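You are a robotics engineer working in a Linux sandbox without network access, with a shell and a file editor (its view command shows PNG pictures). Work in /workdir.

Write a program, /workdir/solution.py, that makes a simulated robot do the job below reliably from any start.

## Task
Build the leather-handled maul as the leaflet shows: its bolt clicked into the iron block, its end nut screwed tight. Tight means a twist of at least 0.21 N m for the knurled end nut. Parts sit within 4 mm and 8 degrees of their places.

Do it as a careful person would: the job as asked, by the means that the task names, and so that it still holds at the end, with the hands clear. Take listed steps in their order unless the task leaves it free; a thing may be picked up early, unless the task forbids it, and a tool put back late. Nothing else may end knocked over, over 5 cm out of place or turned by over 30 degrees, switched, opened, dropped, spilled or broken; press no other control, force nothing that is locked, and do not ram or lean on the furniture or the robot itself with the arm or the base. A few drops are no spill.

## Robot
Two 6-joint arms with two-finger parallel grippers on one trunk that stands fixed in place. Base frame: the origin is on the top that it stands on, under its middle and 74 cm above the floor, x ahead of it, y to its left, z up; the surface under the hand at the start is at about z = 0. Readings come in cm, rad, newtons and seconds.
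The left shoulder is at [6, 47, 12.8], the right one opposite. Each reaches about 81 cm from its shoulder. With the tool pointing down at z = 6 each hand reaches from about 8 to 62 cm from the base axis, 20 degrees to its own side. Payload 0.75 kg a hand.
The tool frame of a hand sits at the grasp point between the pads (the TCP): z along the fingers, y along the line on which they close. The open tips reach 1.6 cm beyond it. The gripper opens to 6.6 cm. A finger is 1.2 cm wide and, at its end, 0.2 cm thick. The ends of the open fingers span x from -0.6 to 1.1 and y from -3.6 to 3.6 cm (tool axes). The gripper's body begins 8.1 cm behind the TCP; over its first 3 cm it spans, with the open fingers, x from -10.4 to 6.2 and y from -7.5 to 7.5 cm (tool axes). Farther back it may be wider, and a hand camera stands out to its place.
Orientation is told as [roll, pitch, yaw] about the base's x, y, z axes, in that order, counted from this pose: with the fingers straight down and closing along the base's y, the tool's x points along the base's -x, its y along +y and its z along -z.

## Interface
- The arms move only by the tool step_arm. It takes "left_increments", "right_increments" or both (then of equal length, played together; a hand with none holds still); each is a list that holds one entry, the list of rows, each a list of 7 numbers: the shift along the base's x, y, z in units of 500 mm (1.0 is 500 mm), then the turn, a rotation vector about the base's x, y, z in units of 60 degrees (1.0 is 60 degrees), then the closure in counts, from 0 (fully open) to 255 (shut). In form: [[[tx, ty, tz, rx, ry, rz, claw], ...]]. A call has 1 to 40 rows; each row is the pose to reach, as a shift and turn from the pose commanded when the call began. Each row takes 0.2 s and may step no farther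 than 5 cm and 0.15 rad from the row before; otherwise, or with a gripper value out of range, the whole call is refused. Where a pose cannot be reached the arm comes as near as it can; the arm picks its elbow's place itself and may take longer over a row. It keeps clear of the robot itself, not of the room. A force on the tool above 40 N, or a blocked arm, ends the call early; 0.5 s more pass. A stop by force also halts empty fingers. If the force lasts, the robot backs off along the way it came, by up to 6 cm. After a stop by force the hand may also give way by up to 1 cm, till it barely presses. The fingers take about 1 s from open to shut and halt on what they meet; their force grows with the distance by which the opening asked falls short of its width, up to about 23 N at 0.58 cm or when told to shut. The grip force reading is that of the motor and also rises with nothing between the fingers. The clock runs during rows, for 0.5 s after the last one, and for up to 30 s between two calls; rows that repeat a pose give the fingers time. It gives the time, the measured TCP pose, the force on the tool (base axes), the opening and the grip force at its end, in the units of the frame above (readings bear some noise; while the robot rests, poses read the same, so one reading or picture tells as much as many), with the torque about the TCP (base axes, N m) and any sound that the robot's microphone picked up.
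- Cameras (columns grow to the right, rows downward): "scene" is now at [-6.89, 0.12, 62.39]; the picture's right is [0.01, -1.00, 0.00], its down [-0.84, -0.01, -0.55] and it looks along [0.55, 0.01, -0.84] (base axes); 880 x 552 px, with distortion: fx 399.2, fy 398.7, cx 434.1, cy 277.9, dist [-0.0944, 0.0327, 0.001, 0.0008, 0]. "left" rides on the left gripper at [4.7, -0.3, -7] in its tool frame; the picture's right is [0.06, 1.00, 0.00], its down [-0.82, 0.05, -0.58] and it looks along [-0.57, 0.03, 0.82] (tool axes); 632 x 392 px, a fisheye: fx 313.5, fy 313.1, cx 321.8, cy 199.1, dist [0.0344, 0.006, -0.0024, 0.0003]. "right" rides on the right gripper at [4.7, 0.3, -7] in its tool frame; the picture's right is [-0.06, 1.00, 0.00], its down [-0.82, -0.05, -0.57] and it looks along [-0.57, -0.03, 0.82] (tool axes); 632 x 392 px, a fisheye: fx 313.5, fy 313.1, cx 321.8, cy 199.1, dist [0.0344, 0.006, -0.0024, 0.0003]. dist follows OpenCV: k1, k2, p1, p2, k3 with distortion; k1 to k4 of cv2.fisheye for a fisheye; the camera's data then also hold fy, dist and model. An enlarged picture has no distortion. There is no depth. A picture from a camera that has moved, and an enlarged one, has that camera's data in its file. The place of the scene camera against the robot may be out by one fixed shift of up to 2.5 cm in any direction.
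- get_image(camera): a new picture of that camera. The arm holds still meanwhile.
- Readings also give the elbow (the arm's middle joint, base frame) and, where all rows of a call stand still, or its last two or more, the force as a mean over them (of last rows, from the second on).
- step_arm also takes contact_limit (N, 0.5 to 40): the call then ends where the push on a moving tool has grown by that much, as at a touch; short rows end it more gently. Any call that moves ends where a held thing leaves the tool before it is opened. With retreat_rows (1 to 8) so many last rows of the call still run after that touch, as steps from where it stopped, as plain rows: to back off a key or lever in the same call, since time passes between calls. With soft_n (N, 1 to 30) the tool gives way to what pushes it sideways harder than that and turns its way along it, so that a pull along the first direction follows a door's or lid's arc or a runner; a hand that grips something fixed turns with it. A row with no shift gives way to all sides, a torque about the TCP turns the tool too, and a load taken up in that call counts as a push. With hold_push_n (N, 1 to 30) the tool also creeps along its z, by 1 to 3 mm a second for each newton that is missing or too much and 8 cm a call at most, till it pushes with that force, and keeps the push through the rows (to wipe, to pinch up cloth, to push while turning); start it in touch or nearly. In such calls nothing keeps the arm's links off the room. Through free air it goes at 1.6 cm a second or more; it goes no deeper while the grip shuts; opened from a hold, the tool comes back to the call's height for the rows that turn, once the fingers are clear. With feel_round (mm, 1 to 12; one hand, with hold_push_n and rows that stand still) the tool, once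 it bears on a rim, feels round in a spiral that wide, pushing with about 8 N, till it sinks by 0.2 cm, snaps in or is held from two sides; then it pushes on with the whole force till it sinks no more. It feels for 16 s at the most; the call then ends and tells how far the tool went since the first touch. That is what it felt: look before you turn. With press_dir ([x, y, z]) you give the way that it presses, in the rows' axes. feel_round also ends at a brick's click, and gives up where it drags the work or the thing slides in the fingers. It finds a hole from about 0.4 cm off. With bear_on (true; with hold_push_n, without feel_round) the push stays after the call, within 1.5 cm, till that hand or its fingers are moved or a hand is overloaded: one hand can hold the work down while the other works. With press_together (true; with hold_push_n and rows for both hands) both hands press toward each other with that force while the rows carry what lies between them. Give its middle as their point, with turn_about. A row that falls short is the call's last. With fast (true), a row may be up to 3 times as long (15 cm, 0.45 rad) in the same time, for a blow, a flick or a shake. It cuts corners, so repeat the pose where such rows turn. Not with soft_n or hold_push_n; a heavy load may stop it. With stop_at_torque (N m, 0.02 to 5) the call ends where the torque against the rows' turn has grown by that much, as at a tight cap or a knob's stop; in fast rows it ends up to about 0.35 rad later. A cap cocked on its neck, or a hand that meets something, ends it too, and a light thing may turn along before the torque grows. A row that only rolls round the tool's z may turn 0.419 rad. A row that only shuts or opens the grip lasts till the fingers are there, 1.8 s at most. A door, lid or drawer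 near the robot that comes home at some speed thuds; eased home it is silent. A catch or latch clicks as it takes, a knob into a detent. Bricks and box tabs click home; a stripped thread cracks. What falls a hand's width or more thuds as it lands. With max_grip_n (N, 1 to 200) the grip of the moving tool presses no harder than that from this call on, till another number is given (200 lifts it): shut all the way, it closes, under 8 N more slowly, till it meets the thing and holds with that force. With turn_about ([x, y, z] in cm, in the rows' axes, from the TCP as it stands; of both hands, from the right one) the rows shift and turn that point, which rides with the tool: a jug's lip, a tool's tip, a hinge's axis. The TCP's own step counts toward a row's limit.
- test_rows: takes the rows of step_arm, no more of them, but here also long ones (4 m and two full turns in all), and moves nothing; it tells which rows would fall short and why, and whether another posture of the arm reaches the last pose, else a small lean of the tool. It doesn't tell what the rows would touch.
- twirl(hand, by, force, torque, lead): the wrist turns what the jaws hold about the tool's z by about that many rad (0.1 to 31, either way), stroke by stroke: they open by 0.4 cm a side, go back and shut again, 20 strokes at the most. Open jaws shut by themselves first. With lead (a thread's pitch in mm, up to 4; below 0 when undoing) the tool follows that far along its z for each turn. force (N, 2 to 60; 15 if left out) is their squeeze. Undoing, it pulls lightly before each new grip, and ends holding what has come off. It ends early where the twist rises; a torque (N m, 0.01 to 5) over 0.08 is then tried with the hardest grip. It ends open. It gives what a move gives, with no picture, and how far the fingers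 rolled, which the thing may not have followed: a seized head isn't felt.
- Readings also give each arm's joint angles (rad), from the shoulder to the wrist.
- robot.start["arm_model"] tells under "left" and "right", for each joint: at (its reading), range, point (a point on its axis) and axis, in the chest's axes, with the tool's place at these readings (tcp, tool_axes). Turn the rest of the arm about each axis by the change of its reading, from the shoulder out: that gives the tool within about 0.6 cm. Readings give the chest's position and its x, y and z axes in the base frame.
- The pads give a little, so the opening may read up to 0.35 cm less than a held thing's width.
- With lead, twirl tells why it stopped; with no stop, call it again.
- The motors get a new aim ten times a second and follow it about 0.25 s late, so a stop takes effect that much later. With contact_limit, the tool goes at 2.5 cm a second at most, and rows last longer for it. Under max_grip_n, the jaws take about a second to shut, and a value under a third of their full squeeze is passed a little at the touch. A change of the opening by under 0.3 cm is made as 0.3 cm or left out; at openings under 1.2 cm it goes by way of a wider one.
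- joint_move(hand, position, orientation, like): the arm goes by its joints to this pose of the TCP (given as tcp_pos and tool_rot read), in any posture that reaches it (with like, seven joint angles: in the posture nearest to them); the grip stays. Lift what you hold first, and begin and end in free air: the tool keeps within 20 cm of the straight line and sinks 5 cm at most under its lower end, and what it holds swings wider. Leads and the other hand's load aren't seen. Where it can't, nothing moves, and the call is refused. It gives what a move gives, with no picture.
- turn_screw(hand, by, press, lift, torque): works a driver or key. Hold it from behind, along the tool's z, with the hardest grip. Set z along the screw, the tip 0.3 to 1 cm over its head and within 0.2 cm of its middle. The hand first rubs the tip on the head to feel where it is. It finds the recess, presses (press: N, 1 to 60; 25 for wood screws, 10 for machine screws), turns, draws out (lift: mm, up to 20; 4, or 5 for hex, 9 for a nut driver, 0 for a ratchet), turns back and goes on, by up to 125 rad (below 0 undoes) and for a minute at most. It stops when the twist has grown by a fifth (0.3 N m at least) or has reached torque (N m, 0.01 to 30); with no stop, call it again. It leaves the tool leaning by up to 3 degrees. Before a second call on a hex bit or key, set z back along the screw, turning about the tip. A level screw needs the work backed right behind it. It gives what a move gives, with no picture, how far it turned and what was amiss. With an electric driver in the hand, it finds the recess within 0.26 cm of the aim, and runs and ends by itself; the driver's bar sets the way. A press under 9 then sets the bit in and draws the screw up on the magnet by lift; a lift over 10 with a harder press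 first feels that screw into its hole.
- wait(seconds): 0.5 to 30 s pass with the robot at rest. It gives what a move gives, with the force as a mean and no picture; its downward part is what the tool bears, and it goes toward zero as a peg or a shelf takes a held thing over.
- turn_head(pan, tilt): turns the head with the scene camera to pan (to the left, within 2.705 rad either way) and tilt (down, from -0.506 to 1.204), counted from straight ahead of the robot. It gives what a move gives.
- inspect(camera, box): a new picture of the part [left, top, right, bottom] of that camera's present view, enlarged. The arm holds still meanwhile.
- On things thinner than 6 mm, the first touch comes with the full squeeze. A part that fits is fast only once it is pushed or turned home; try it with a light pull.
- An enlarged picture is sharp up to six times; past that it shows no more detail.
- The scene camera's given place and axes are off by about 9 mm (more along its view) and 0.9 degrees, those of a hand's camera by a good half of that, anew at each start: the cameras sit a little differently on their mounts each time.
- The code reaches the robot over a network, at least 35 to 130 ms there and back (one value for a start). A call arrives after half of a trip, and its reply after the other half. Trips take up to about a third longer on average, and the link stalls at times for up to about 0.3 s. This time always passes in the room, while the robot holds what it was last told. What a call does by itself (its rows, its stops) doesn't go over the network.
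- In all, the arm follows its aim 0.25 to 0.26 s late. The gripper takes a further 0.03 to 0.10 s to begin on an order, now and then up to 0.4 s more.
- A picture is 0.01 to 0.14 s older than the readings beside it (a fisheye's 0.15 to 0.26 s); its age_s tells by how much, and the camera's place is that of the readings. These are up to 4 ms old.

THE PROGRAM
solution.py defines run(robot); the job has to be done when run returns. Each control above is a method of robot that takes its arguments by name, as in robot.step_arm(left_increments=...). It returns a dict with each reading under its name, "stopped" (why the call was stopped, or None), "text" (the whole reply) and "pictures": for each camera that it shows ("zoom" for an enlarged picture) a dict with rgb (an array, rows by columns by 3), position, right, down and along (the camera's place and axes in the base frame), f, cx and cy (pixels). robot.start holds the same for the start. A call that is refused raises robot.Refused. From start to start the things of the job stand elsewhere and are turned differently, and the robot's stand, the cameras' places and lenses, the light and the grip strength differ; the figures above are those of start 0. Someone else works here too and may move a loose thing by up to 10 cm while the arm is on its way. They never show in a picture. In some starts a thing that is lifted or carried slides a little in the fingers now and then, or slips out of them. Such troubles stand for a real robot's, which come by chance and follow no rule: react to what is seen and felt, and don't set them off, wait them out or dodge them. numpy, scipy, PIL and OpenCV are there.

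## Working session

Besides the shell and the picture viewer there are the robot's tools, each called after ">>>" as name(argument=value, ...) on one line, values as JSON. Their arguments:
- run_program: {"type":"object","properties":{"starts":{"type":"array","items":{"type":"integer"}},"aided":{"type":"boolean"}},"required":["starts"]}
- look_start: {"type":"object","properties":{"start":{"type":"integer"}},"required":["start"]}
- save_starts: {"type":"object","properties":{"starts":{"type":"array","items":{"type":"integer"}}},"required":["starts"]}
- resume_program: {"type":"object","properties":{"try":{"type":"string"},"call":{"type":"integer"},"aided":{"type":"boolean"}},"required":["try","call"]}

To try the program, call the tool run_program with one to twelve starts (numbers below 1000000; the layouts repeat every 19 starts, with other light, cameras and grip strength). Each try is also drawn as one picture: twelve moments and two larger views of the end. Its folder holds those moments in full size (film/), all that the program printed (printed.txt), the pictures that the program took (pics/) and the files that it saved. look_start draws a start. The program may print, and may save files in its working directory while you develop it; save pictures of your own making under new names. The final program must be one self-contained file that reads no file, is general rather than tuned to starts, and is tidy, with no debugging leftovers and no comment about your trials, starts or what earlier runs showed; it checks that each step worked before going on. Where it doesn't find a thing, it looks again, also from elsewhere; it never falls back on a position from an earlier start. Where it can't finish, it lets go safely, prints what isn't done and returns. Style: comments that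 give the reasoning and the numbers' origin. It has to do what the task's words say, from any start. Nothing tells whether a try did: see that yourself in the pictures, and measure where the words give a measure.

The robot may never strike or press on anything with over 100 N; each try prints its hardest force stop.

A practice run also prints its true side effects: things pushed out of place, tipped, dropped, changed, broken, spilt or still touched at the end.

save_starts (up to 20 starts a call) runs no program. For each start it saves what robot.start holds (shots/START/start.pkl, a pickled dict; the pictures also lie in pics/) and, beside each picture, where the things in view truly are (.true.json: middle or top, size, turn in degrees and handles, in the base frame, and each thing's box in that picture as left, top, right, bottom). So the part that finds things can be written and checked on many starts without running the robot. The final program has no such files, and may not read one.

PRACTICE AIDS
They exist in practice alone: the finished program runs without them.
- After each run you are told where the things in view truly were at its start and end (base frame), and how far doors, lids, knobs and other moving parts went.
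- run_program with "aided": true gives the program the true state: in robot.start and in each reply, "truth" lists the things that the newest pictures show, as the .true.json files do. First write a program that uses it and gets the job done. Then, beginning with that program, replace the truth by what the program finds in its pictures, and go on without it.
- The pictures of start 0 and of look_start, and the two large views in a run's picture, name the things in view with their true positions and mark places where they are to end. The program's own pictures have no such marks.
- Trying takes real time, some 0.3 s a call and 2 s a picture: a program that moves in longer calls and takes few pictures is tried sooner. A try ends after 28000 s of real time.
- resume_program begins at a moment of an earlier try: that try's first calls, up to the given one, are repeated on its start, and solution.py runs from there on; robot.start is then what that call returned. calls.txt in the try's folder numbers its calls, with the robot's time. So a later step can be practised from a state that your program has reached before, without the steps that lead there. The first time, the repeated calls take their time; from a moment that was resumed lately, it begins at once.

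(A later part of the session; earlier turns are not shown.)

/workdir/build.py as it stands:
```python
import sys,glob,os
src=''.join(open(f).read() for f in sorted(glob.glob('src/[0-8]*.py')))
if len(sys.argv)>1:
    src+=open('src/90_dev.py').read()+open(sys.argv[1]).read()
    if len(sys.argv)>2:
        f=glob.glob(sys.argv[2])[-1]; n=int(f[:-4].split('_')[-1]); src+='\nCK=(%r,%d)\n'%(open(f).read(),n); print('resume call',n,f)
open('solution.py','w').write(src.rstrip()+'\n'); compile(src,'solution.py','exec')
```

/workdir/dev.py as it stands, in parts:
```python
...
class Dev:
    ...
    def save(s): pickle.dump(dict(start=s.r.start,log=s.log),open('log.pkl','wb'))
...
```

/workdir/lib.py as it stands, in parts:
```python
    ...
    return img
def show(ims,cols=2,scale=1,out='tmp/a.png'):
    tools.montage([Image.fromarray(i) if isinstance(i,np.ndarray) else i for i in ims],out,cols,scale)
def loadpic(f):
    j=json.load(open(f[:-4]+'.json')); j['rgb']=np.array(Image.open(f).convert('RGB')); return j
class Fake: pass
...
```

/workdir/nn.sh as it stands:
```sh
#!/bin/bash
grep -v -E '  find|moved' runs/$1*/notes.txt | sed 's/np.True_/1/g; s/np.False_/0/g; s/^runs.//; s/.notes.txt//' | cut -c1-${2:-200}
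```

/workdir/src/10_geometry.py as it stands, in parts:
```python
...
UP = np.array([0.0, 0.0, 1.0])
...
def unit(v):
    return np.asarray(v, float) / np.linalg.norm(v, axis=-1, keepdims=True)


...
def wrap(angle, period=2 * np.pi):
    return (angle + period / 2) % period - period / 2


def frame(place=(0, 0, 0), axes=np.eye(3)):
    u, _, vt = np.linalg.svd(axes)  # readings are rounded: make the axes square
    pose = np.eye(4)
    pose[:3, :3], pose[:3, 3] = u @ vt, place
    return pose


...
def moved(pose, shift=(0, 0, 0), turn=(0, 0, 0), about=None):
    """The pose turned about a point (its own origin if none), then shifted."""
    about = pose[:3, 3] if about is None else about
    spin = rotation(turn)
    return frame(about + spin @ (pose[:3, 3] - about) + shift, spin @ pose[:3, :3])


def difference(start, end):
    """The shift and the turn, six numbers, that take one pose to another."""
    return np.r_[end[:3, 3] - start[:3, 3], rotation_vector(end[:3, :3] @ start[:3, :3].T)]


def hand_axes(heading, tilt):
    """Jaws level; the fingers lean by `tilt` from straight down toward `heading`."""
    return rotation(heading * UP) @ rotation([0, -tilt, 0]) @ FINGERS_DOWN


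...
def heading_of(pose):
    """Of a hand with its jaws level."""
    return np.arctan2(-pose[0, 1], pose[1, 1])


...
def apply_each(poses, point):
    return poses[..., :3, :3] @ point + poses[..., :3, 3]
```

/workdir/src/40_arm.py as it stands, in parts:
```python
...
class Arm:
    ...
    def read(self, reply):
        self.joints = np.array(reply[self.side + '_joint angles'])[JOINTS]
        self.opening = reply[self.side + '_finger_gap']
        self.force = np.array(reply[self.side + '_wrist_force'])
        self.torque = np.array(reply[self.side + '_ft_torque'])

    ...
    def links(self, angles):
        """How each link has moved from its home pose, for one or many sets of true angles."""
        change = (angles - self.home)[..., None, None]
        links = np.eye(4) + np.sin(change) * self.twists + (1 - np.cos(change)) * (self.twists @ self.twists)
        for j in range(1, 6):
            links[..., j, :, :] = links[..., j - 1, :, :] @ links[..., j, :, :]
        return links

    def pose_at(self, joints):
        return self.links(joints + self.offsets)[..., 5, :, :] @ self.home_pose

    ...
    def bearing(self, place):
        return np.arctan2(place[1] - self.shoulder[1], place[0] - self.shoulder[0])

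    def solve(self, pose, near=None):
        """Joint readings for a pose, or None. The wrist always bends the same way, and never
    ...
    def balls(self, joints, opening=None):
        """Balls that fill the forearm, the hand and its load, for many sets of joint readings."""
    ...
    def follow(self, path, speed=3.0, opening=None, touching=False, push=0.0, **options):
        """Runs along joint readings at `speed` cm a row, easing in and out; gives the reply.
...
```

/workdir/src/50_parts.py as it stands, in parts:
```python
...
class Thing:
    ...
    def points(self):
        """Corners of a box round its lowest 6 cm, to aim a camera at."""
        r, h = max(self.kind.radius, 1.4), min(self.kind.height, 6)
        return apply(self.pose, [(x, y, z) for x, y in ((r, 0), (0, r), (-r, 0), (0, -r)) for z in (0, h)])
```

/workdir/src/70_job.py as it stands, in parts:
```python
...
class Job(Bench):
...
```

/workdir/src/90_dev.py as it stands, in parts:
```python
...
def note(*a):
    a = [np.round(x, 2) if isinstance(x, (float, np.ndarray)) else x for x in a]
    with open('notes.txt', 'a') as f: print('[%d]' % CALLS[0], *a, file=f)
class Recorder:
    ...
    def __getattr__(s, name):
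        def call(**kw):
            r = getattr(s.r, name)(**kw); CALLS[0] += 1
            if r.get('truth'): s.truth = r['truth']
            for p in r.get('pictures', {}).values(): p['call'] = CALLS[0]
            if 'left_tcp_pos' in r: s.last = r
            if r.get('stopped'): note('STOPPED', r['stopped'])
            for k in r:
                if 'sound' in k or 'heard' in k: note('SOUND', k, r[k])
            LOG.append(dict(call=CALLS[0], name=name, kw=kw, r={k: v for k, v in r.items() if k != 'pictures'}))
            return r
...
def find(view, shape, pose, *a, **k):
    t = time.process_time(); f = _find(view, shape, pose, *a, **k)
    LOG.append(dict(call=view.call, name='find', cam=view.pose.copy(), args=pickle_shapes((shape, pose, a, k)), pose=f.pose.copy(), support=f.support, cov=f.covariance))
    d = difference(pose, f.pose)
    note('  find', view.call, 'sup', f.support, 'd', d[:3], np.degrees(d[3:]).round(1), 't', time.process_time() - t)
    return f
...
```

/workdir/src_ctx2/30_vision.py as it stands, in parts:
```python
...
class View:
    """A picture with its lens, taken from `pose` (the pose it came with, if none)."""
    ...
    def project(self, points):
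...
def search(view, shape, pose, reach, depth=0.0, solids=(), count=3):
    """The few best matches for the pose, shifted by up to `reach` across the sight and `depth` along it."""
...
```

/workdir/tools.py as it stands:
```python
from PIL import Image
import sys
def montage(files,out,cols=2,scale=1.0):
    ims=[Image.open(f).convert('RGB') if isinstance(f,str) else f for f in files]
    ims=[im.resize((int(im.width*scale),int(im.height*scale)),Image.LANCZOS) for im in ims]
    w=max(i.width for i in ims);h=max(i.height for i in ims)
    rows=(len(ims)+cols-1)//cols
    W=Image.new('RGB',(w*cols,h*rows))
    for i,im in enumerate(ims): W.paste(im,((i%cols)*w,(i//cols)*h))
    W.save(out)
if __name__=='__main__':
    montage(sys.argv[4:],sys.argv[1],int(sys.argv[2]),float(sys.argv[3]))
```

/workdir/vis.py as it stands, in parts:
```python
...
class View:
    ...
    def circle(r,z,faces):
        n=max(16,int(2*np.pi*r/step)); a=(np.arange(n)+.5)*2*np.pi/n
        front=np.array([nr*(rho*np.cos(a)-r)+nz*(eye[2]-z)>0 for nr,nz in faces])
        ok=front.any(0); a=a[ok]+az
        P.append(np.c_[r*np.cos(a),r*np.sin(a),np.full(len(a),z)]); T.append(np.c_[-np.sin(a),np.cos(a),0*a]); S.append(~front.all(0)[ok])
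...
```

```bash
cd /workdir
cat > x10.py <<'EOF'
def experiment(robot):
    job = Job(robot); arm = job.arms['right']
    units = np.repeat([50.0, np.radians(60)], 3)
    def test(path):
        poses = arm.pose_at(np.array([arm.joints, *path]))
        rows = [[*map(float, difference(poses[0], p) / units), 0] for p in poses[1:]]
        return robot.test_rows(right_increments=[rows])
    q = np.array([-0.83, -0.23, 2.63, 0.73, 1.29, -2.47])
    high = q + (0, -0.2, -0.7, 0, 0, 0)
    path = list(np.linspace(arm.joints, high, 8)[1:]) + list(np.linspace(high, q + (0, 0, 0.25, 0, 0, 0), 14)[1:]) + list(np.linspace(q + (0, 0, 0.25, 0, 0, 0), high, 8)[1:])
    r = test(path); note({k: v for k, v in r.items() if k not in ('pictures',)})
    r = test([high, q + (0, 0, 0.25, 0, 0, 0), high, q - (0, 0, 0.15, 0, 0, 0)]); note(r['text'])
    r = test([q - (0, 0, 0.15, 0, 0, 0)]); note(r['text'])
EOF
python3 build.py x10.py
```

```text
(no output)
```

>>> run_program(starts=[0], aided=true)

```text
start 0: the program ran to its end; ended at 0 s after 3 calls; force stops 0; side effects: none; picture: runs/021_start0/film.png
truly, at the start (base frame, cm): iron block middle [37.7, -1.3, 1.8], turned 153.0 degrees; nylon maul head middle [35.6, 14.7, 3.2], turned -91.0 degrees; brass end plate middle [26.5, 29.3, 0.9], turned -91.0 degrees; brass end plate middle [26.4, 21.3, 0.9], turned -91.0 degrees; silver ferrule middle [26.3, 13.8, 1.2], turned -91.0 degrees; steel core weight middle [35.9, 21.7, 3.1], turned -91.0 degrees; tan leather grip ring middle [34.8, -16.5, 1.2], turned -90.0 degrees; black leather grip ring middle [26.3, -16.5, 1.2], turned -90.0 degrees; black leather grip ring middle [34.8, -30.5, 1.2], turned -90.0 degrees; red leather grip ring middle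 [34.8, -23.5, 1.2], turned -90.0 degrees; tan leather grip ring middle [26.3, -23.5, 1.2], turned -90.0 degrees; brass pommel middle [26.3, -31.0, 1.1], turned -90.0 degrees; long hex bolt middle [36.0, 29.2, 10.6], turned -91.0 degrees; knurled end nut middle [30.8, -37.0, 1.4], turned -90.0 degrees; head parts tray middle [30.9, 21.8, 0.9], turned -91.0 degrees; grip parts tray middle [30.3, -26.5, 0.7], turned -90.0 degrees
truly, at the end (base frame, cm): iron block middle [37.7, -1.3, 1.8], turned 153.0 degrees; nylon maul head middle [35.6, 14.7, 3.2], turned -91.0 degrees; brass end plate middle [26.5, 29.3, 0.9], turned -91.0 degrees; brass end plate middle [26.4, 21.3, 0.9], turned -91.0 degrees; silver ferrule middle [26.3, 13.8, 1.2], turned -91.0 degrees; steel core weight middle [35.9, 21.7, 3.1], turned -91.0 degrees; tan leather grip ring middle [34.8, -16.5, 1.2], turned -90.0 degrees; black leather grip ring middle [26.3, -16.5, 1.2], turned -90.0 degrees; black leather grip ring middle [34.8, -30.5, 1.2], turned -90.0 degrees; red leather grip ring middle [34.8, -23.5, 1.2], turned -90.0 degrees; tan leather grip ring middle [26.3, -23.5, 1.2], turned -90.0 degrees; brass pommel middle [26.3, -31.0, 1.1], turned -90.0 degrees; long hex bolt middle [36.0, 29.2, 10.6], turned -91.0 degrees; knurled end nut middle [30.8, -37.0, 1.4], turned -90.0 degrees; head parts tray middle [30.9, 21.8, 0.9], turned -91.0 degrees; grip parts tray middle [30.3, -26.5, 0.7], turned -90.0 degrees
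```

```bash
cd /workdir && cut -c1-1800 runs/021*/notes.txt
```

```text
[1] {'stopped': None, 'text': "right hand would fall short: row 18, 19, 20, 21 (row 18: the arm would meet the robot's body; short by 1.8 cm and 0.052 rad; another posture of the arm reaches the last pose)", 'right hand would fall short': "row 18, 19, 20, 21 (row 18: the arm would meet the robot's body; short by 1.8 cm and 0.052 rad; another posture of the arm reaches the last pose)", 'truth': [{'name': 'iron block', 'centre': [37.7, -1.3, 1.8], 'size': [12.4, 12.4, 3.5], 'yaw': 153.0, 'tilt': 0, 'foot_top_z': [0.0, 3.5]}, {'name': 'nylon maul head', 'centre': [35.6, 14.7, 3.2], 'size': [5.6, 5.6, 5.6], 'yaw': -91.0, 'tilt': 0, 'foot_top_z': [0.4, 6.0]}, {'name': 'brass end plate', 'centre': [26.5, 29.3, 0.9], 'size': [5.2, 5.2, 0.9], 'yaw': -91.0, 'tilt': 0, 'foot_top_z': [0.4, 1.3]}, {'name': 'brass end plate', 'centre': [26.4, 21.3, 0.9], 'size': [5.2, 5.2, 0.9], 'yaw': -91.0, 'tilt': 0, 'foot_top_z': [0.4, 1.3]}, {'name': 'silver ferrule', 'centre': [26.3, 13.8, 1.2], 'size': [4.4, 4.4, 1.5], 'yaw': -91.0, 'tilt': 0, 'foot_top_z': [0.4, 1.9]}, {'name': 'steel core weight', 'centre': [35.9, 21.7, 3.1], 'size': [3.1, 3.1, 5.4], 'yaw': -91.0, 'tilt': 0, 'foot_top_z': [0.4, 5.8]}, {'name': 'tan leather grip ring', 'centre': [34.8, -16.5, 1.2], 'size': [3.4, 3.4, 1.6], 'yaw': -90.0, 'tilt': 0, 'foot_top_z': [0.4, 2.0]}, {'name': 'black leather grip ring', 'centre': [26.3, -16.5, 1.2], 'size': [3.4, 3.4, 1.6], 'yaw': -90.0, 'tilt': 0, 'foot_top_z': [0.4, 2.0]}, {'name': 'black leather grip ring', 'centre': [34.8, -30.5, 1.2], 'size': [3.4, 3.4, 1.6], 'yaw': -90.0, 'tilt': 0, 'foot_top_z': [0.4, 2.0]}, {'name': 'red leather grip ring', 'centre': [34.8, -23.5, 1.2], 'size': [3.4, 3.4, 1.6], 'yaw': -90.0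, 'tilt': 0, 'foot_top_z': [0.4, 2.0]}, {'name': 'tan leather grip ring'
[2] right hand would fall short: row 2, 3 (row 2: the arm would meet the robot's body; short by 4.7 cm and 0.157 rad; another posture of the arm reaches the last pose)
[3] every row is in reach
[3] END real 1.49 robot 0.0
```

```bash
cd /workdir && cat > x10.py <<'EOF'
import re
def experiment(robot):
    job = Job(robot); arm = job.arms['right']; rng = np.random.default_rng(int(abs(robot.start['left_tcp_pos'][0]) * 100))
    arm.follow(arm.line(moved(arm.pose, (-5, -10, 5))), opening=6.6)
    units = np.repeat([50.0, np.radians(60)], 3); out = []
    def test(path):
        poses = arm.pose_at(np.array([arm.command, *path]))
        rows = [[*map(float, difference(poses[0], p) / units), 0] for p in poses[1:]]
        return robot.r.test_rows(right_increments=[rows])['text']
    n = 0
    while n < 260:
        tilt = rng.uniform(0.3, 1.05)
        if n % 4:
            b = rng.uniform(-0.6, 2.4); out_dir = np.array([np.cos(b), np.sin(b), 0]); h = b + rng.uniform(-np.pi, np.pi); z = rng.choice([2, 2.5, 4, 7, 12, 20])
            places = [arm.shoulder * (1, 1, 0) + r * out_dir + z * UP for r in np.linspace(30, 10, 30)]
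        else:
            y = rng.uniform(-12, 12); h = rng.uniform(-0.5, 0.9); z = rng.uniform(3, 26)
            places = [np.array([x, y, z]) for x in np.linspace(30, 10, 30)]
        q = arm.solve(frame(places[0], hand_axes(h, tilt)))
        if q is None: continue
        line = [q]
        for p in places[1:]:
            q = arm.solve(frame(p, hand_axes(h, tilt)), q)
            if q is None or np.abs(q - line[-1]).max() > .3: break
            line.append(q)
        if len(line) < 12: continue
        n += 1
        path = list(np.linspace(arm.command, line[0], 11)[1:-1]) + line
        try: t = test(path)
        except robot.Refused as e: t = 'REF ' + str(e)
        out.append((np.array(path), t, n % 4 == 1))
    pickle.dump(out, open('probe.pkl', 'wb'))
EOF
python3 build.py x10.py
```

```text
(no output)
```

>>> run_program(starts=[0,19], aided=true)

```text
start 0: the program ran to its end; ended at 42 s after 261 calls; force stops 0; side effects: none; picture: runs/022_start0/film.png
truly, at the start (base frame, cm): iron block middle [37.7, -1.3, 1.8], turned 153.0 degrees; nylon maul head middle [35.6, 14.7, 3.2], turned -91.0 degrees; brass end plate middle [26.5, 29.3, 0.9], turned -91.0 degrees; brass end plate middle [26.4, 21.3, 0.9], turned -91.0 degrees; silver ferrule middle [26.3, 13.8, 1.2], turned -91.0 degrees; steel core weight middle [35.9, 21.7, 3.1], turned -91.0 degrees; tan leather grip ring middle [34.8, -16.5, 1.2], turned -90.0 degrees; black leather grip ring middle [26.3, -16.5, 1.2], turned -90.0 degrees; black leather grip ring middle [34.8, -30.5, 1.2], turned -90.0 degrees; red leather grip ring middle [34.8, -23.5, 1.2], turned -90.0 degrees; tan leather grip ring middle [26.3, -23.5, 1.2], turned -90.0 degrees; brass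 pommel middle [26.3, -31.0, 1.1], turned -90.0 degrees; long hex bolt middle [36.0, 29.2, 10.6], turned -91.0 degrees; knurled end nut middle [30.8, -37.0, 1.4], turned -90.0 degrees; head parts tray middle [30.9, 21.8, 0.9], turned -91.0 degrees; grip parts tray middle [30.3, -26.5, 0.7], turned -90.0 degrees
truly, at the end (base frame, cm): iron block middle [37.7, -1.3, 1.8], turned 153.0 degrees; nylon maul head middle [35.6, 14.7, 3.2], turned -91.0 degrees; brass end plate middle [26.5, 29.3, 0.9], turned -91.0 degrees; brass end plate middle [26.4, 21.3, 0.9], turned -91.0 degrees; silver ferrule middle [26.3, 13.8, 1.2], turned -91.0 degrees; steel core weight middle [35.9, 21.7, 3.1], turned -91.0 degrees; tan leather grip ring middle [34.8, -16.5, 1.2], turned -90.0 degrees; black leather grip ring middle [26.3, -16.5, 1.2], turned -90.0 degrees; black leather grip ring middle [34.8, -30.5, 1.2], turned -90.0 degrees; red leather grip ring middle [34.8, -23.5, 1.2], turned -90.0 degrees; tan leather grip ring middle [26.3, -23.5, 1.2], turned -90.0 degrees; brass pommel middle [26.3, -31.0, 1.1], turned -90.0 degrees; long hex bolt middle [36.0, 29.2, 10.6], turned -91.0 degrees; knurled end nut middle [30.8, -37.0, 1.4], turned -90.0 degrees; head parts tray middle [30.9, 21.8, 0.9], turned -91.0 degrees; grip parts tray middle [30.3, -26.5, 0.7], turned -90.0 degrees

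start 19: the program ran to its end; ended at 18 s after 261 calls; force stops 0; side effects: none; picture: runs/022_start19/film.png
truly, at the start (base frame, cm): iron block middle [37.7, -1.3, 1.8], turned 153.0 degrees; nylon maul head middle [35.6, 14.7, 3.2], turned -91.0 degrees; brass end plate middle [26.5, 29.3, 0.9], turned -91.0 degrees; brass end plate middle [26.4, 21.3, 0.9], turned -91.0 degrees; silver ferrule middle [26.3, 13.8, 1.2], turned -91.0 degrees; steel core weight middle [35.9, 21.7, 3.1], turned -91.0 degrees; tan leather grip ring middle [34.8, -16.5, 1.2], turned -90.0 degrees; black leather grip ring middle [26.3, -16.5, 1.2], turned -90.0 degrees; black leather grip ring middle [34.8, -30.5, 1.2], turned -90.0 degrees; red leather grip ring middle [34.8, -23.5, 1.2], turned -90.0 degrees; tan leather grip ring middle [26.3, -23.5, 1.2], turned -90.0 degrees; brass pommel middle [26.3, -31.0, 1.1], turned -90.0 degrees; long hex bolt middle [36.0, 29.2, 10.6], turned -91.0 degrees; knurled end nut middle [30.8, -37.0, 1.4], turned -90.0 degrees; grip parts tray middle [30.3, -26.5, 0.7], turned -90.0 degrees; head parts tray middle [30.9, 21.8, 0.9], turned -91.0 degrees
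truly, at the end (base frame, cm): iron block middle [37.7, -1.3, 1.8], turned 153.0 degrees; nylon maul head middle [35.6, 14.7, 3.2], turned -91.0 degrees; brass end plate middle [26.5, 29.3, 0.9], turned -91.0 degrees; brass end plate middle [26.4, 21.3, 0.9], turned -91.0 degrees; silver ferrule middle [26.3, 13.8, 1.2], turned -91.0 degrees; steel core weight middle [35.9, 21.7, 3.1], turned -91.0 degrees; tan leather grip ring middle [34.8, -16.5, 1.2], turned -90.0 degrees; black leather grip ring middle [26.3, -16.5, 1.2], turned -90.0 degrees; black leather grip ring middle [34.8, -30.5, 1.2], turned -90.0 degrees; red leather grip ring middle [34.8, -23.5, 1.2], turned -90.0 degrees; tan leather grip ring middle [26.3, -23.5, 1.2], turned -90.0 degrees; brass pommel middle [26.3, -31.0, 1.1], turned -90.0 degrees; long hex bolt middle [36.0, 29.2, 10.6], turned -91.0 degrees; knurled end nut middle [30.8, -37.0, 1.4], turned -90.0 degrees; head parts tray middle [30.9, 21.8, 0.9], turned -91.0 degrees; grip parts tray middle [30.3, -26.5, 0.7], turned -90.0 degrees
```

```bash
cd /workdir && cat > tmp/pr.py <<'EOF'
import sys; sys.path.insert(0,'/workdir')
from lib import *
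import re,collections
r=Fake(); r.start=pickle.load(open('shots/0/start.pkl','rb')); job=Job(r); arm=job.arms['right']
D=sum([pickle.load(open(f,'rb')) for f in glob.glob('runs/022*/probe.pkl')],[])
B=[];F=[];C=collections.Counter()
for path,t,_ in D:
    m=re.search(r'\(row (\d+): ([^;]*); short by ([\d.]+)',t)
    if not m: C[t[:30]]+=1; F+=list(path[9:]) if 'every' in t else []; continue
    k=int(m[1])-1; C[m[2][:40],k>9]+=1
    if k>9 and 'body' in m[2]: B.append((path[k-1],path[k],float(m[3]))); F+=list(path[9:k-1])
if __name__=='__main__':
    print(C,len(B),len(F))
    import matplotlib; 
EOF
python3 tmp/pr.py; python3 -c "
import pickle
D=pickle.load(open('/workdir/runs/022_start0/probe.pkl','rb'))
for d in D[:8]: print(d[1][:60],'...',d[1][d[1].find('('):][:170])"
```

```text
Counter({'every row is in reach': 267, ("the arm would meet the robot's body", True): 203, ('joint 6 at its end (1 is at the shoulder', False): 48, ('the arm would meet the other arm', False): 2}) 203 11120
right hand would fall short: row 33, 34, 35, 36, 37, 38, 39  ... (row 33: the arm would meet the robot's body; short by 0.5 cm and 0.0 rad; no clear posture reaches the last pose from here; it does with the tool turned by [0.07, 0.401,
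right hand would fall short: row 24, 25, 26, 27, 28, 29, 30, ... (row 24: the arm would meet the robot's body; short by 0.3 cm and 0.0 rad; no clear posture reaches the last pose from here)
right hand would fall short: row 30, 31, 32, 33, 34, 35, 36, ... (row 30: the arm would meet the robot's body; short by 0.9 cm and 0.0 rad; no clear posture reaches the last pose from here)
right hand would fall short: row 32, 33, 34, 35, 36, 37, 38, ... (row 32: the arm would meet the robot's body; short by 0.9 cm and 0.0 rad; no clear posture reaches the last pose from here)
right hand would fall short: row 34, 35, 36, 37, 38, 39 (row ... (row 34: the arm would meet the robot's body; short by 0.3 cm and 0.0 rad; no clear posture reaches the last pose from here; it does with the tool turned by [0.052, 0.192
every row is in reach ... h
right hand would fall short: row 29, 30, 31, 32, 33, 34, 35, ... (row 29: the arm would meet the robot's body; short by 0.5 cm and 0.0 rad; no clear posture reaches the last pose from here)
right hand would fall short: row 29, 30, 31, 32, 33, 34, 35  ... (row 29: the arm would meet the robot's body; short by 0.4 cm and 0.0 rad; no clear posture reaches the last pose from here)Traceback (most recent call last):
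  File "/workdir/tmp/pr.py", line 14, in <module>
    import matplotlib;
    ^^^^^^^^^^^^^^^^^
ModuleNotFoundError: No module named 'matplotlib'
```

```bash
cd /workdir && cat > tmp/pr2.py <<'EOF'
import sys; sys.path.insert(0,'/workdir/tmp')
from pr import *
Q=np.array([(a+b)/2 for a,b,_ in B]); F=np.array(F)
def parts(Q):
    c,rad=arm.balls(Q,6.6)
    return c,rad
c,rad=parts(Q); cf,_=parts(F)
pole=arm.pose_at(Q)[:,1,3]>-14
pole&=np.linalg.norm(arm.pose_at(Q)[:,:2,3]-arm.shoulder[:2],axis=1)>31
print('pole samples',pole.sum())
# envelope of free samples about the shoulder axis
rf=np.linalg.norm(cf[:,6:,:2]-arm.shoulder[:2],axis=2)-rad[6:]; zf=cf[:,6:,2]
print('free envelope',[(z,round(rf[(zf>=z)&(zf<z+2)].min(),1)) for z in range(0,30,2)])
rb=np.linalg.norm(c[:,:,:2]-arm.shoulder[:2],axis=2)-rad
names=['fore']*6+['fing']*40+['rail']*10+['cube','hous','hous2','h13','h17','h20']
for i in np.where(~pole)[0][:70]:
    k=6+np.argmin(rb[i,6:]); T=arm.pose_at(Q[i]); b=arm.bearing(T[:3,3])
    print(names[k],'r %.1f z %.1f'%(rb[i,k],c[i,k,2]),'b %d'%np.degrees(arm.bearing(c[i,k])),'h %d t %d'%(np.degrees(wrap(heading_of(T)-b)),np.degrees(np.arccos(-T[2,2]))),'q2 %.2f'%Q[i,1],end=' | ' if i%2 else '\n')
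print()
dp=np.linalg.norm(c[:,:,:2],axis=2)-rad
for i in np.where(pole)[0][:24]:
    k=np.argmin(dp[i]); print(names[k],'%.1f'%dp[i,k],c[i,k].round(1),end=' | ')
print('free pole',(np.linalg.norm(cf[:,:,:2],axis=2)-rad).min())
EOF
python3 tmp/pr2.py
```

```text
pole samples 35
free envelope [(0, np.float64(11.3)), (2, np.float64(11.4)), (4, np.float64(10.9)), (6, np.float64(10.3)), (8, np.float64(8.5)), (10, np.float64(5.8)), (12, np.float64(4.5)), (14, np.float64(2.5)), (16, np.float64(1.7)), (18, np.float64(1.0)), (20, np.float64(1.7)), (22, np.float64(1.4)), (24, np.float64(-0.1)), (26, np.float64(-0.5)), (28, np.float64(-2.3))]
fing r 11.6 z 3.1 b -24 h 122 t 50 q2 0.15
fing r 11.2 z 6.1 b -8 h 134 t 52 q2 0.09 | fing r 10.8 z 5.9 b 74 h -120 t 45 q2 0.05
rail r 10.2 z 7.1 b 68 h -64 t 49 q2 0.02 | rail r 8.9 z 9.7 b 97 h -77 t 24 q2 -0.27
h20 r 6.8 z 25.9 b 61 h -35 t 19 q2 -0.77 | hous r 10.3 z 18.2 b 37 h 140 t 33 q2 -0.06
rail r 9.7 z 10.4 b -41 h 78 t 30 q2 -0.19 | hous r 8.4 z 20.3 b -5 h 134 t 18 q2 -0.37
rail r 10.9 z 8.6 b 22 h 90 t 52 q2 0.15 | fing r 11.2 z 5.9 b -42 h 132 t 42 q2 -0.05
hous r 9.2 z 15.5 b -4 h -136 t 21 q2 -0.15 | rail r 9.5 z 11.7 b 50 h 39 t 18 q2 -0.52
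rail r 10.9 z 9.0 b 27 h 94 t 43 q2 0.06 | rail r 9.0 z 9.7 b 58 h 69 t 24 q2 -0.29
rail r 10.0 z 6.0 b 75 h -56 t 58 q2 0.12 | hous r 8.3 z 15.5 b 11 h 140 t 21 q2 -0.16 | rail r 9.5 z 8.8 b 54 h 56 t 48 q2 -0.12
hous r 10.8 z 16.7 b -29 h 129 t 35 q2 -0.00 | h20 r 7.5 z 26.1 b 132 h 7 t 17 q2 -0.74
fing r 11.2 z 5.8 b 8 h -113 t 54 q2 0.16 | fing r 11.4 z 3.0 b -11 h 138 t 47 q2 0.12
rail r 9.6 z 12.3 b -38 h 91 t 22 q2 -0.28 | rail r 9.3 z 9.0 b 52 h 73 t 27 q2 -0.22
rail r 9.8 z 10.2 b -33 h 72 t 36 q2 -0.20 | fing r 11.0 z 7.9 b 2 h 118 t 37 q2 0.02
rail r 11.4 z 5.9 b 44 h -46 t 54 q2 0.07
rail r 10.3 z 9.4 b 18 h 77 t 38 q2 -0.06 | rail r 9.6 z 7.5 b 70 h 79 t 58 q2 0.21
fing r 11.5 z 6.4 b -14 h -123 t 39 q2 0.04 | rail r 9.9 z 10.9 b 83 h -90 t 44 q2 -0.04
hous r 10.4 z 18.0 b 5 h 131 t 28 q2 -0.13 | fing r 11.0 z 7.7 b 16 h 106 t 46 q2 0.12
rail r 10.7 z 8.2 b 24 h -68 t 40 q2 -0.08 | rail r 7.8 z 15.3 b 132 h -82 t 22 q2 -0.47
rail r 7.4 z 12.0 b 74 h -62 t 46 q2 -0.30 | fing r 10.6 z 10.0 b -4 h 124 t 34 q2 -0.10
rail r 9.8 z 10.2 b 38 h 47 t 18 q2 -0.39 | fing r 10.5 z 6.0 b 81 h -132 t 47 q2 0.01
rail r 10.5 z 7.5 b 83 h -58 t 42 q2 -0.07 | rail r 10.6 z 9.4 b 137 h -73 t 28 q2 -0.19
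rail r 7.9 z 14.9 b 89 h -82 t 31 q2 -0.38
hous r 10.2 z 15.9 b 89 h -131 t 26 q2 -0.09
rail r 10.1 z 8.2 b -1 h 68 t 40 q2 -0.09 | rail r 9.8 z 8.7 b -9 h 51 t 48 q2 -0.14
rail r 8.6 z 13.8 b -17 h 79 t 45 q2 -0.20 | fing r 10.2 z 12.2 b -51 h 93 t 56 q2 0.02
fing r 10.7 z 5.8 b 77 h -117 t 48 q2 0.09 | rail r 10.4 z 9.2 b 19 h 87 t 47 q2 0.07
rail r 8.2 z 11.5 b 79 h -46 t 21 q2 -0.52 | rail r 7.8 z 13.4 b 97 h 64 t 34 q2 -0.43
rail r 8.9 z 11.1 b 2 h -77 t 42 q2 -0.12 | rail r 10.1 z 9.6 b 138 h -90 t 36 q2 -0.06 | fing r 11.1 z 7.9 b 96 h -98 t 51 q2 0.15 | rail r 10.6 z 8.5 b -21 h 46 t 33 q2 -0.26
rail r 9.3 z 8.9 b 73 h 73 t 34 q2 -0.17 | fing r 11.2 z 10.0 b -36 h 120 t 22 q2 -0.20
hous r 7.4 z 15.7 b 11 h -151 t 23 q2 -0.13 | h20 r 1.5 z 28.7 b 123 h -25 t 33 q2 -1.13 | hous r 9.2 z 16.6 b -9 h -139 t 31 q2 -0.06
hous r 9.8 z 20.9 b 38 h -127 t 27 q2 -0.27 | hous r 9.4 z 15.8 b 43 h 130 t 25 q2 -0.12 | rail r 9.7 z 12.1 b -33 h 96 t 27 q2 -0.22 | rail r 10.8 z 8.9 b 23 h -66 t 29 q2 -0.18
rail r 10.1 z 11.6 b 8 h 96 t 36 q2 -0.12
fing r 4.0 z 17.6 b 21 h 83 t 49 q2 -0.43 | fing r 11.4 z 5.9 b 11 h -119 t 44 q2 0.06
fing r 11.8 z 0.9 b 40 h 127 t 42 q2 0.12 | rail r 4.3 z 17.6 b 83 h -66 t 57 q2 -0.38
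rail r 6.2 z 14.0 b 45 h 50 t 27 q2 -0.65 | 
fore -2.6 [ 1.2 -0.6 21.6] | h13 0.8 [ 0.7 -3.9 21.4] | h17 -2.1 [-0.2 -1.1 28.8] | fore -1.8 [ 2.   0.9 23.1] | h20 0.4 [-1.2 -4.  22.8] | h17 -1.9 [-0.5 -1.2 29.3] | fore -1.8 [-0.5 -2.2 26.6] | h17 1.2 [-0.  -4.4 17.2] | fore -0.5 [ 3.5  0.1 18.8] | h20 -2.3 [ 1.3 -0.6 19. ] | h20 -0.8 [-1.1 -2.8 18.5] | h20 -2.1 [ 0.2  1.7 22.3] | h17 0.2 [ 0.5 -3.4 18.3] | fore -1.8 [ 2.2 -0.4 23.2] | h17 -1.5 [-0.1  1.7 29.1] | h20 -1.9 [ 0.3 -1.9 20.9] | fore -1.5 [-1.3  2.1 32.2] | fore -2.2 [-1.8 -0.4 31.6] | h17 -0.6 [-0.6 -2.5 29. ] | fore -3.1 [-0.2 -0.9 30.4] | fore -2.5 [ 0.7  1.3 24.5] | h17 -0.9 [ 1.1 -2.  19.7] | h20 -2.4 [ 0.  -1.4 22.2] | rail 1.9 [3.5 0.6 9.2] | free pole -3.62461271896204
```

```bash
cd /workdir && cat > tmp/pr3.py <<'EOF'
import sys; sys.path.insert(0,'/workdir/tmp')
from pr import *
from scipy.optimize import least_squares
Q=np.array([(a+b)/2 for a,b,_ in B]); F=np.array(F)[::5]
names=np.array(['fore']*6+['fing']*40+['rail']*10+['cube','hous','hous2','h13','h17','h20'])
def prep(Q):
    c,rad=arm.balls(Q,6.6); L=arm.links(Q)
    el=apply_each(L[:,1],arm.points[2]); up=unit(el-arm.shoulder); side=np.einsum('nab,b->na',L[:,0,:3,:3],arm.axes[1]); fw=np.cross(side,up)
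    d=c-arm.shoulder
    loc=np.stack([np.einsum('nka,na->nk',d,a) for a in (fw,side,up)],-1)
    return c,rad,np.linalg.norm(d[...,:2],axis=2),loc
def cyl(b,a): return np.hypot(np.maximum(b,0),np.maximum(a,0))+np.minimum(np.maximum(a,b),0)
def clear(p,P,which=False):
    c,rad,r,loc=P; Rb,Hb,Rs,Hs,Ru,px,Rp,hous,rail,wr,fore,Ru2=p
    rad=rad+hous*(names=='hous')+rail*(names=='rail')+wr*np.isin(names,['h13','h17','h20'])+fore*(names=='fore')
    t=np.clip(loc[...,2],0,24)
    d=np.stack([cyl(r-Rb,c[...,2]-Hb),cyl(r-Rs,c[...,2]-Hs),np.sqrt(loc[...,0]**2+loc[...,1]**2+(loc[...,2]-t)**2)-(Ru+(Ru2-Ru)*t/24),np.hypot(c[...,0]-px,c[...,1])-Rp],-1)-rad[:,None]
    d[:,:6,:3]=99
    d=d.reshape(len(d),-1)
    return (d.min(1),d.argmin(1)) if which else d.min(1)
PQ,PF=prep(Q),prep(F)
p0=np.array([11.3,6,8.5,14,5,-6,3,0,0,0,0,4.5])
f=least_squares(lambda p:np.r_[clear(p,PQ),np.minimum(clear(p,PF),0),0.05*(p-p0)],p0,loss='soft_l1',f_scale=.5)
print(dict(zip('Rb,Hb,Rs,Hs,Ru,px,Rp,hous,rail,wr,fore,Ru2'.split(','),f.x.round(1).tolist())))
d,k=clear(f.x,PQ,True); print(np.percentile(d,[0,5,25,50,75,95,100]),np.percentile(clear(f.x,PF),[0,1,2]))
for ob in range(4):
  for n in sorted(set(names)):
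    m=(k%4==ob)&(names[k//4]==n)
    if m.any(): print(['base','shoulder','upper','pole'][ob],n,m.sum(),np.percentile(d[m],[0,50,100]))
EOF
python3 tmp/pr3.py
```

```text
{'Rb': 11.3, 'Hb': 7.9, 'Rs': 6.3, 'Hs': 12.7, 'Ru': 4.3, 'px': -0.1, 'Rp': 1.9, 'hous': 0.0, 'rail': -0.6, 'wr': -3.9, 'fore': -4.2, 'Ru2': 7.3}
[-1.37 -0.78 -0.21  0.01  0.35  1.58  4.08] [-1.69 -0.03  0.3 ]
base fing 118 [-1.37  0.01  4.08]
base rail 26 [-1.15 -0.13  0.86]
shoulder cube 1 [2.57 2.57 2.57]
shoulder fing 10 [-0.71 -0.08  0.5 ]
upper cube 2 [0.52 0.54 0.57]
upper fing 5 [-0.81 -0.42  0.01]
upper rail 6 [-0.21  0.21  1.04]
pole cube 5 [-0.78  1.08  1.59]
pole fore 15 [-0.89  0.33  1.81]
pole h17 3 [-0.09  0.5   1.07]
pole h20 7 [-0.98 -0.08  1.13]
pole rail 5 [0.55 0.82 1.22]
```

```bash
cd /workdir && python3 - <<'EOF'
from lib import *
v=View(loadpic('shots/4/pics/000_scene.png')); img=v.rgb.copy()
for x in (-10,-5,0,5,10):
    p=v.project([x,0,0]).astype(int); cv2.circle(img,tuple(map(int,p)),2,(255,0,0),-1); cv2.putText(img,str(x),(int(p[0])+30,int(p[1])),0,.4,(255,0,0))
for z in (10,20,30,40):
    p=v.project([0,0,z]).astype(int); cv2.circle(img,tuple(map(int,p)),2,(0,255,0),-1)
for r,z in((10.2,0),(10.2,7)):
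  for a in np.arange(0,6.3,.15):
    p=v.project([6+r*np.cos(a),-47+r*np.sin(a),z]).astype(int); cv2.circle(img,tuple(map(int,p)),1,(0,255,255),-1)
Image.fromarray(img[280:,300:]).save('tmp/a.png')
EOF
```

```text
(no output)
```

View /workdir/tmp/a.png

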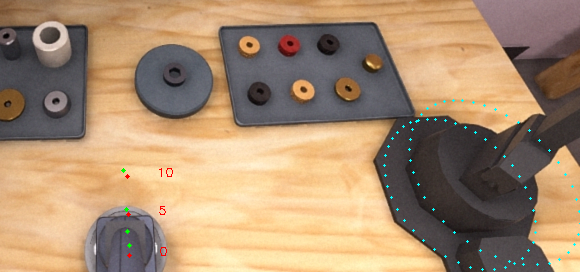

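```bash
cd /workdir && python3 - <<'EOF'
s=open('tmp/pr3.py').read()
s=s.replace("fore,Ru2=p","fore,Ru2,lean,fing=p").replace("np.hypot(c[...,0]-px,c[...,1])-Rp","np.hypot(c[...,0]-px-lean*c[...,2]/30,c[...,1])-Rp")
s=s.replace("+fore*(names=='fore')","+fore*(names=='fore')+fing*(names=='fing')")
s=s.replace("p0=np.array([11.3,6,8.5,14,5,-6,3,0,0,0,0,4.5])","p0=np.array([11.3,7,8,14,5,0,3,0,0,0,0,4.5,-5,0]); W=np.array([.05]*7+[.5]*4+[.05,.05,3])").replace("0.05*(p-p0)","W*(p-p0)").replace("fore,Ru2'","fore,Ru2,lean,fing'")
s+='''
for i in np.argsort(-d)[:12]:
    T=arm.pose_at(Q[i]); b=arm.bearing(T[:3,3]); print('%.1f'%d[i],['base','shoulder','upper','pole'][k[i]%4],names[k[i]//4],T[:3,3].round(0),'h %d t %d'%(np.degrees(wrap(heading_of(T)-b)),np.degrees(np.arccos(-T[2,2]))),Q[i].round(1))
'''
open('tmp/pr3.py','w').write(s)
EOF
python3 tmp/pr3.py
```

```text
{'Rb': 11.8, 'Hb': 8.4, 'Rs': 6.8, 'Hs': 13.2, 'Ru': 4.8, 'px': 4.3, 'Rp': 2.4, 'hous': 0.0, 'rail': -1.2, 'wr': -2.1, 'fore': -0.7, 'Ru2': 7.5, 'lean': -10.7, 'fing': -0.5}
[-1.39 -0.81 -0.21  0.01  0.25  0.75  4.05] [-0.56  0.36  0.68]
base cube 1 [2.69 2.69 2.69]
base fing 118 [-1.39  0.01  4.05]
base rail 25 [-1.06 -0.08  0.72]
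shoulder cube 1 [2.02 2.02 2.02]
shoulder fing 10 [-0.7  -0.06  0.51]
upper cube 3 [0.03 0.09 0.61]
upper fing 6 [-0.78 -0.29  0.23]
upper rail 4 [-0.06  0.37  0.71]
pole cube 3 [-0.23  0.09  0.29]
pole fore 16 [-1.09  0.1   0.71]
pole h20 12 [-1.05 -0.06  0.41]
pole rail 4 [-0.35  0.24  0.32]
4.1 base fing [ -6. -30.   3.] h -105 t 44 [ 2.7  0.2  2.4 -0.6  1.2  2.7]
3.1 base fing [ -6. -35.   7.] h -141 t 36 [ 2.6 -0.   2.3 -0.2  1.4  2.8]
2.7 base fing [ -6. -35.   7.] h -138 t 53 [ 2.7  0.2  2.2 -0.3  1.6  2.9]
2.7 base cube [ -9. -32.   4.] h -36 t 24 [ 2.7 -0.4  2.7 -0.6  0.6  1.4]
2.3 base fing [ -3. -31.   2.] h -99 t 59 [ 2.7  0.3  2.4 -0.6  1.4  2.8]
2.0 shoulder cube [ -7. -35.   7.] h 7 t 17 [ 2.3 -0.7  2.8  0.1  0.8 -0.2]
1.9 base fing [ -2. -31.   2.] h -106 t 52 [ 2.6  0.2  2.4 -0.5  1.3  2.8]
1.8 base fing [ -3. -35.   3.] h -151 t 26 [ 2.4 -0.1  2.5 -0.2  1.2  2.9]
1.3 base fing [ -1. -31.   2.] h -102 t 59 [ 2.7  0.3  2.4 -0.6  1.4  2.9]
0.8 base fing [ 24. -41.   3.] h -85 t 40 [ 0.9 -0.   2.6 -0.7  1.1  2.6]
0.8 base fing [ -1. -31.   7.] h 64 t 34 [ 1.3 -0.4  2.7  0.6  1.1 -2.2]
0.7 base rail [ 24. -33.   2.] h -46 t 54 [ 1.5  0.1  2.8 -1.3  1.   2.8]
```

```bash
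cd /workdir && cat > tmp/pr4.py <<'EOF'
import sys; sys.path.insert(0,'/workdir/tmp')
from pr import *
from scipy.optimize import least_squares
Q=np.array([(a+b)/2 for a,b,_ in B]); F=np.array(F)[::5]
names=np.array(['fore']*6+['fing']*40+['rail']*10+['cube','hous','hous2','h13','h17','h20'])
def prep(Q):
    c,rad=arm.balls(Q,6.6); el=apply_each(arm.links(Q)[:,1],arm.points[2]); return c,rad,el
def cyl(b,a): return np.hypot(np.maximum(b,0),np.maximum(a,0))+np.minimum(np.maximum(a,b),0)
def seg(c,a,b):
    t=np.clip(((c-a)*(b-a)).sum(-1)/((b-a)**2).sum(-1),0,1); return np.linalg.norm(c-a-t[...,None]*(b-a),axis=-1)
N='Rb,Hb,Ru,px,Rp,lean,back,Rr,rail,wr,t0'
def clear(p,P,which=False):
    c,rad,el=P; Rb,Hb,Ru,px,Rp,lean,back,Rr,rail,wr,t0=p
    rad=rad+rail*(names=='rail')+wr*np.isin(names,['h13','h17','h20'])
    S=arm.shoulder
    d=np.stack([cyl(np.linalg.norm(c[...,:2]-S[:2],axis=2)-Rb,c[...,2]-Hb),cyl(np.linalg.norm(c[...,:2]-S[:2]+(back,0),axis=2)-Rr,c[...,2]-Hb),seg(c,S,(S+.75*(el-S))[:,None])-Ru,seg(c,np.array([px,0,0]),np.array([px+lean,0,50]))-Rp],-1)-rad[:,None]
    d[:,:6,:3]=99
    d=d.reshape(len(d),-1)
    return (d.min(1),d.argmin(1)) if which else d.min(1)
PQ,PF=prep(Q),prep(F)
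p0=np.array([11.3,8,6.5,3,2,-16,8,11,0,0,0]); W=np.array([.05]*8+[.3,30,1])
f=least_squares(lambda p:np.r_[clear(p,PQ),np.minimum(clear(p,PF),0),W*(p-p0)],p0,loss='soft_l1',f_scale=.5)
print(dict(zip(N.split(','),f.x.round(1).tolist())))
d,k=clear(f.x,PQ,True); print(np.percentile(d,[0,5,25,50,75,95,100]),np.percentile(clear(f.x,PF),[0,1,2]))
for ob in range(4):
  for n in sorted(set(names)):
    m=(k%4==ob)&(names[k//4]==n)
    if m.any(): print(['base','rear','upper','pole'][ob],n,m.sum(),np.percentile(d[m],[0,50,100]))
EOF
python3 tmp/pr4.py
```

```text
{'Rb': 11.2, 'Hb': 7.9, 'Ru': 4.8, 'px': 5.7, 'Rp': 0.6, 'lean': -20.4, 'back': 14.5, 'Rr': 7.1, 'rail': -0.5, 'wr': -0.0, 't0': 0.0}
[-1.59 -0.83 -0.23  0.02  0.27  0.74  1.41] [-0.9   0.58  0.92]
base fing 109 [-1.3   0.02  0.84]
base rail 26 [-1.13 -0.12  0.88]
rear cube 1 [0.2 0.2 0.2]
rear fing 4 [-0.19  0.15  0.35]
rear rail 5 [-0.25 -0.15  0.18]
upper cube 3 [0.08 0.13 0.65]
upper fing 14 [-1.12 -0.1   1.18]
upper rail 6 [-0.43  0.19  0.69]
pole fore 14 [-0.61  0.56  1.41]
pole h17 1 [0.12 0.12 0.12]
pole h20 16 [-1.59 -0.53  0.4 ]
pole rail 4 [-0.27  0.61  0.75]
```

```bash
cd /workdir && cat > tmp/mv.py <<'EOF'
import pickle,numpy as np,glob,sys
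# things that moved while not near a hand
for d in sorted(glob.glob(f'runs/{sys.argv[1]}*')):
    L=pickle.load(open(d+'/log.pkl','rb')); seen=[]
    for e in L:
        if e['name']=='find': continue
        T=e['r'].get('truth') or []; T=T['things'] if isinstance(T,dict) else T
        for t in T:
            if t['centre'][2]>3.4 or t['foot_top_z'][0]>.6: continue
            if not any(n==t['name'] and np.linalg.norm(np.subtract(c,t['centre']))<.6 for n,c,_ in seen):
                if e['call']>12 and any(n==t['name'] and k<e['call'] for n,c,k in seen): print(d[-9:],e['call'],t['name'],t['centre'],t['tilt'])
                seen.append((t['name'],t['centre'],e['call']))
EOF
python3 tmp/mv.py 020 | grep -v start23 | head -30; grep -h -B3 -A1 "pommel is not" runs/020_start24/notes.txt | cut -c1-200;  for s in 20 21 22 23 24 25 26 27; do grep "in hand" runs/020_start$s/notes.txt | awk '{gsub(/[\[\]]/," "); d=sqrt($6*$6+$7*$7+$8*$8); a=sqrt($9*$9+$10*$10); printf "%s/%.1f/%d ", $4, d, a} END{print ""}'; done;  for s in 20 21 24 25 26 27; do grep " seat " runs/020_start$s/notes.txt | sed 's/.*seat //; s/\[(.*//' | awk '{gsub(/[\[\]]/," "); printf "%s:%s/%s ", substr($1,1,3), $(NF-3), $NF} END{print ""}'; done
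```

```text
0_start27 362 brass pommel [0.7, -32.5, 0.7] 0
0_start27 363 brass pommel [1.5, -35.3, 0.7] 0
[317]     moved r miss [ 0.11  2.01  2.35  2.13 -2.97 -2.97] way [1. 1. 1. 1. 1. 1.] [-0.05 -0.06 -0.11] F [0.7 0.3 1. ]
[318]   find 318 sup 0.37 d [-0.34  1.21  0.01] [-0.4 -1.6  0. ] t 0.15
[318] see pommel 0.37 [-0.34  1.21  0.01] z 0.01 lean 1.64
[318] TROUBLE the pommel is not where it was
[320]     moved r miss [-1.74  0.86  0.19  4.87 -2.62 -2.05] way [ 1.  1. -1.  1.  1.  1.] [-0.06 -0.01 -0.08] F [ 0.5 -2.9 -0.1]
0.7/0.1/3 0.85/0.0/0 0.84/0.1/0 0.84/0.1/0 0.86/0.2/0 0.69/0.2/0 0.76/0.1/0 0.7/0.1/0 0.76/0.1/0 0.74/0.2/0 
0.77/0.0/0 0.89/0.1/0 0.88/0.1/0 0.88/0.1/0 0.88/0.1/0 0.72/0.1/0 0.69/0.1/0 0.75/0.1/0 0.76/0.1/0 0.76/0.1/0 0.7/0.1/0 0.78/0.2/0 
0.78/0.2/0 
0.79/0.2/1 0.82/0.2/0 
0.78/0.1/0 0.85/0.1/0 0.85/0.1/0 0.8/0.1/0 0.84/0.1/0 0.68/0.1/0 0.75/0.2/0 0.73/0.1/0 0.76/0.0/0 0.73/0.1/0 0.74/0.0/0 0.77/0.1/0 
0.73/0.1/1 0.85/0.1/0 0.84/0.5/2 0.77/0.0/0 0.87/0.2/0 0.68/0.1/0 0.73/0.1/0 0.75/0.2/1 0.76/0.1/0 0.75/0.1/0 0.76/0.1/0 
0.75/0.2/0 0.85/0.1/0 0.81/0.1/0 0.81/0.1/0 0.84/0.1/0 0.69/0.0/0 0.79/0.1/0 0.74/0.2/0 0.79/0.2/0 0.73/0.2/0 0.79/0.0/0 0.81/0.0/0 
0.74/0.1/0 0.87/0.1/0 0.82/0.2/0 0.88/0.2/0 0.88/0.1/0 0.71/0.1/0 0.75/0.1/0 0.71/0.1/0 0.76/0.1/0 0.72/0.2/0 0.74/0.2/0 
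end:0.74/-0.12 cor:0.71/-0.13 nyl:0.76/-0.01 end:0.69/-0.19 fer:0.5/-0.16 tan:0.61/-0.08 bla:0.56/-0.22 red:0.64/-0.24 bla:0.61/-0.17 
end:0.75/-0.12 cor:0.67/-0.2 nyl:0.79/0.01 end:0.72/-0.05 fer:0.51/-0.2 tan:0.59/-0.03 bla:0.64/-0.12 red:0.7/-0.16 bla:0.67/-0.21 tan:0.66/0.02 pom:0.71/-0.04 
end:0.74/-0.06 cor:0.71/-0.07 nyl:0.76/0.01 end:0.71/-0.1 fer:0.49/-0.17 tan:0.59/-0.15 bla:0.65/-0.27 red:0.68/-0.14 bla:0.64/-0.35 tan:0.66/0.03 pom:0.66/-0.13 
end:0.76/-0.11 cor:0.72/-0.15 nyl:0.74/0.08 end:0.73/-0.17 fer:0.51/-0.21 tan:0.57/-0.27 bla:0.57/-0.3 red:0.67/-0.28 bla:0.63/-0.21 tan:0.67/0.01 
end:0.73/-0.12 cor:0.72/-0.1 nyl:0.78/-0.36 end:0.7/-0.12 fer:0.5/-0.15 tan:0.6/-0.18 bla:0.61/-0.17 red:0.66/-0.21 bla:0.64/-0.28 tan:0.64/0.03 pom:0.66/-0.05 
end:0.73/-0.1 cor:0.73/-0.12 nyl:0.77/0.03 end:0.71/-0.11 fer:0.51/-0.25 tan:0.63/-0.17 bla:0.68/-0.14 red:0.71/-0.13 bla:0.68/-0.24 tan:0.7/0.01 
```

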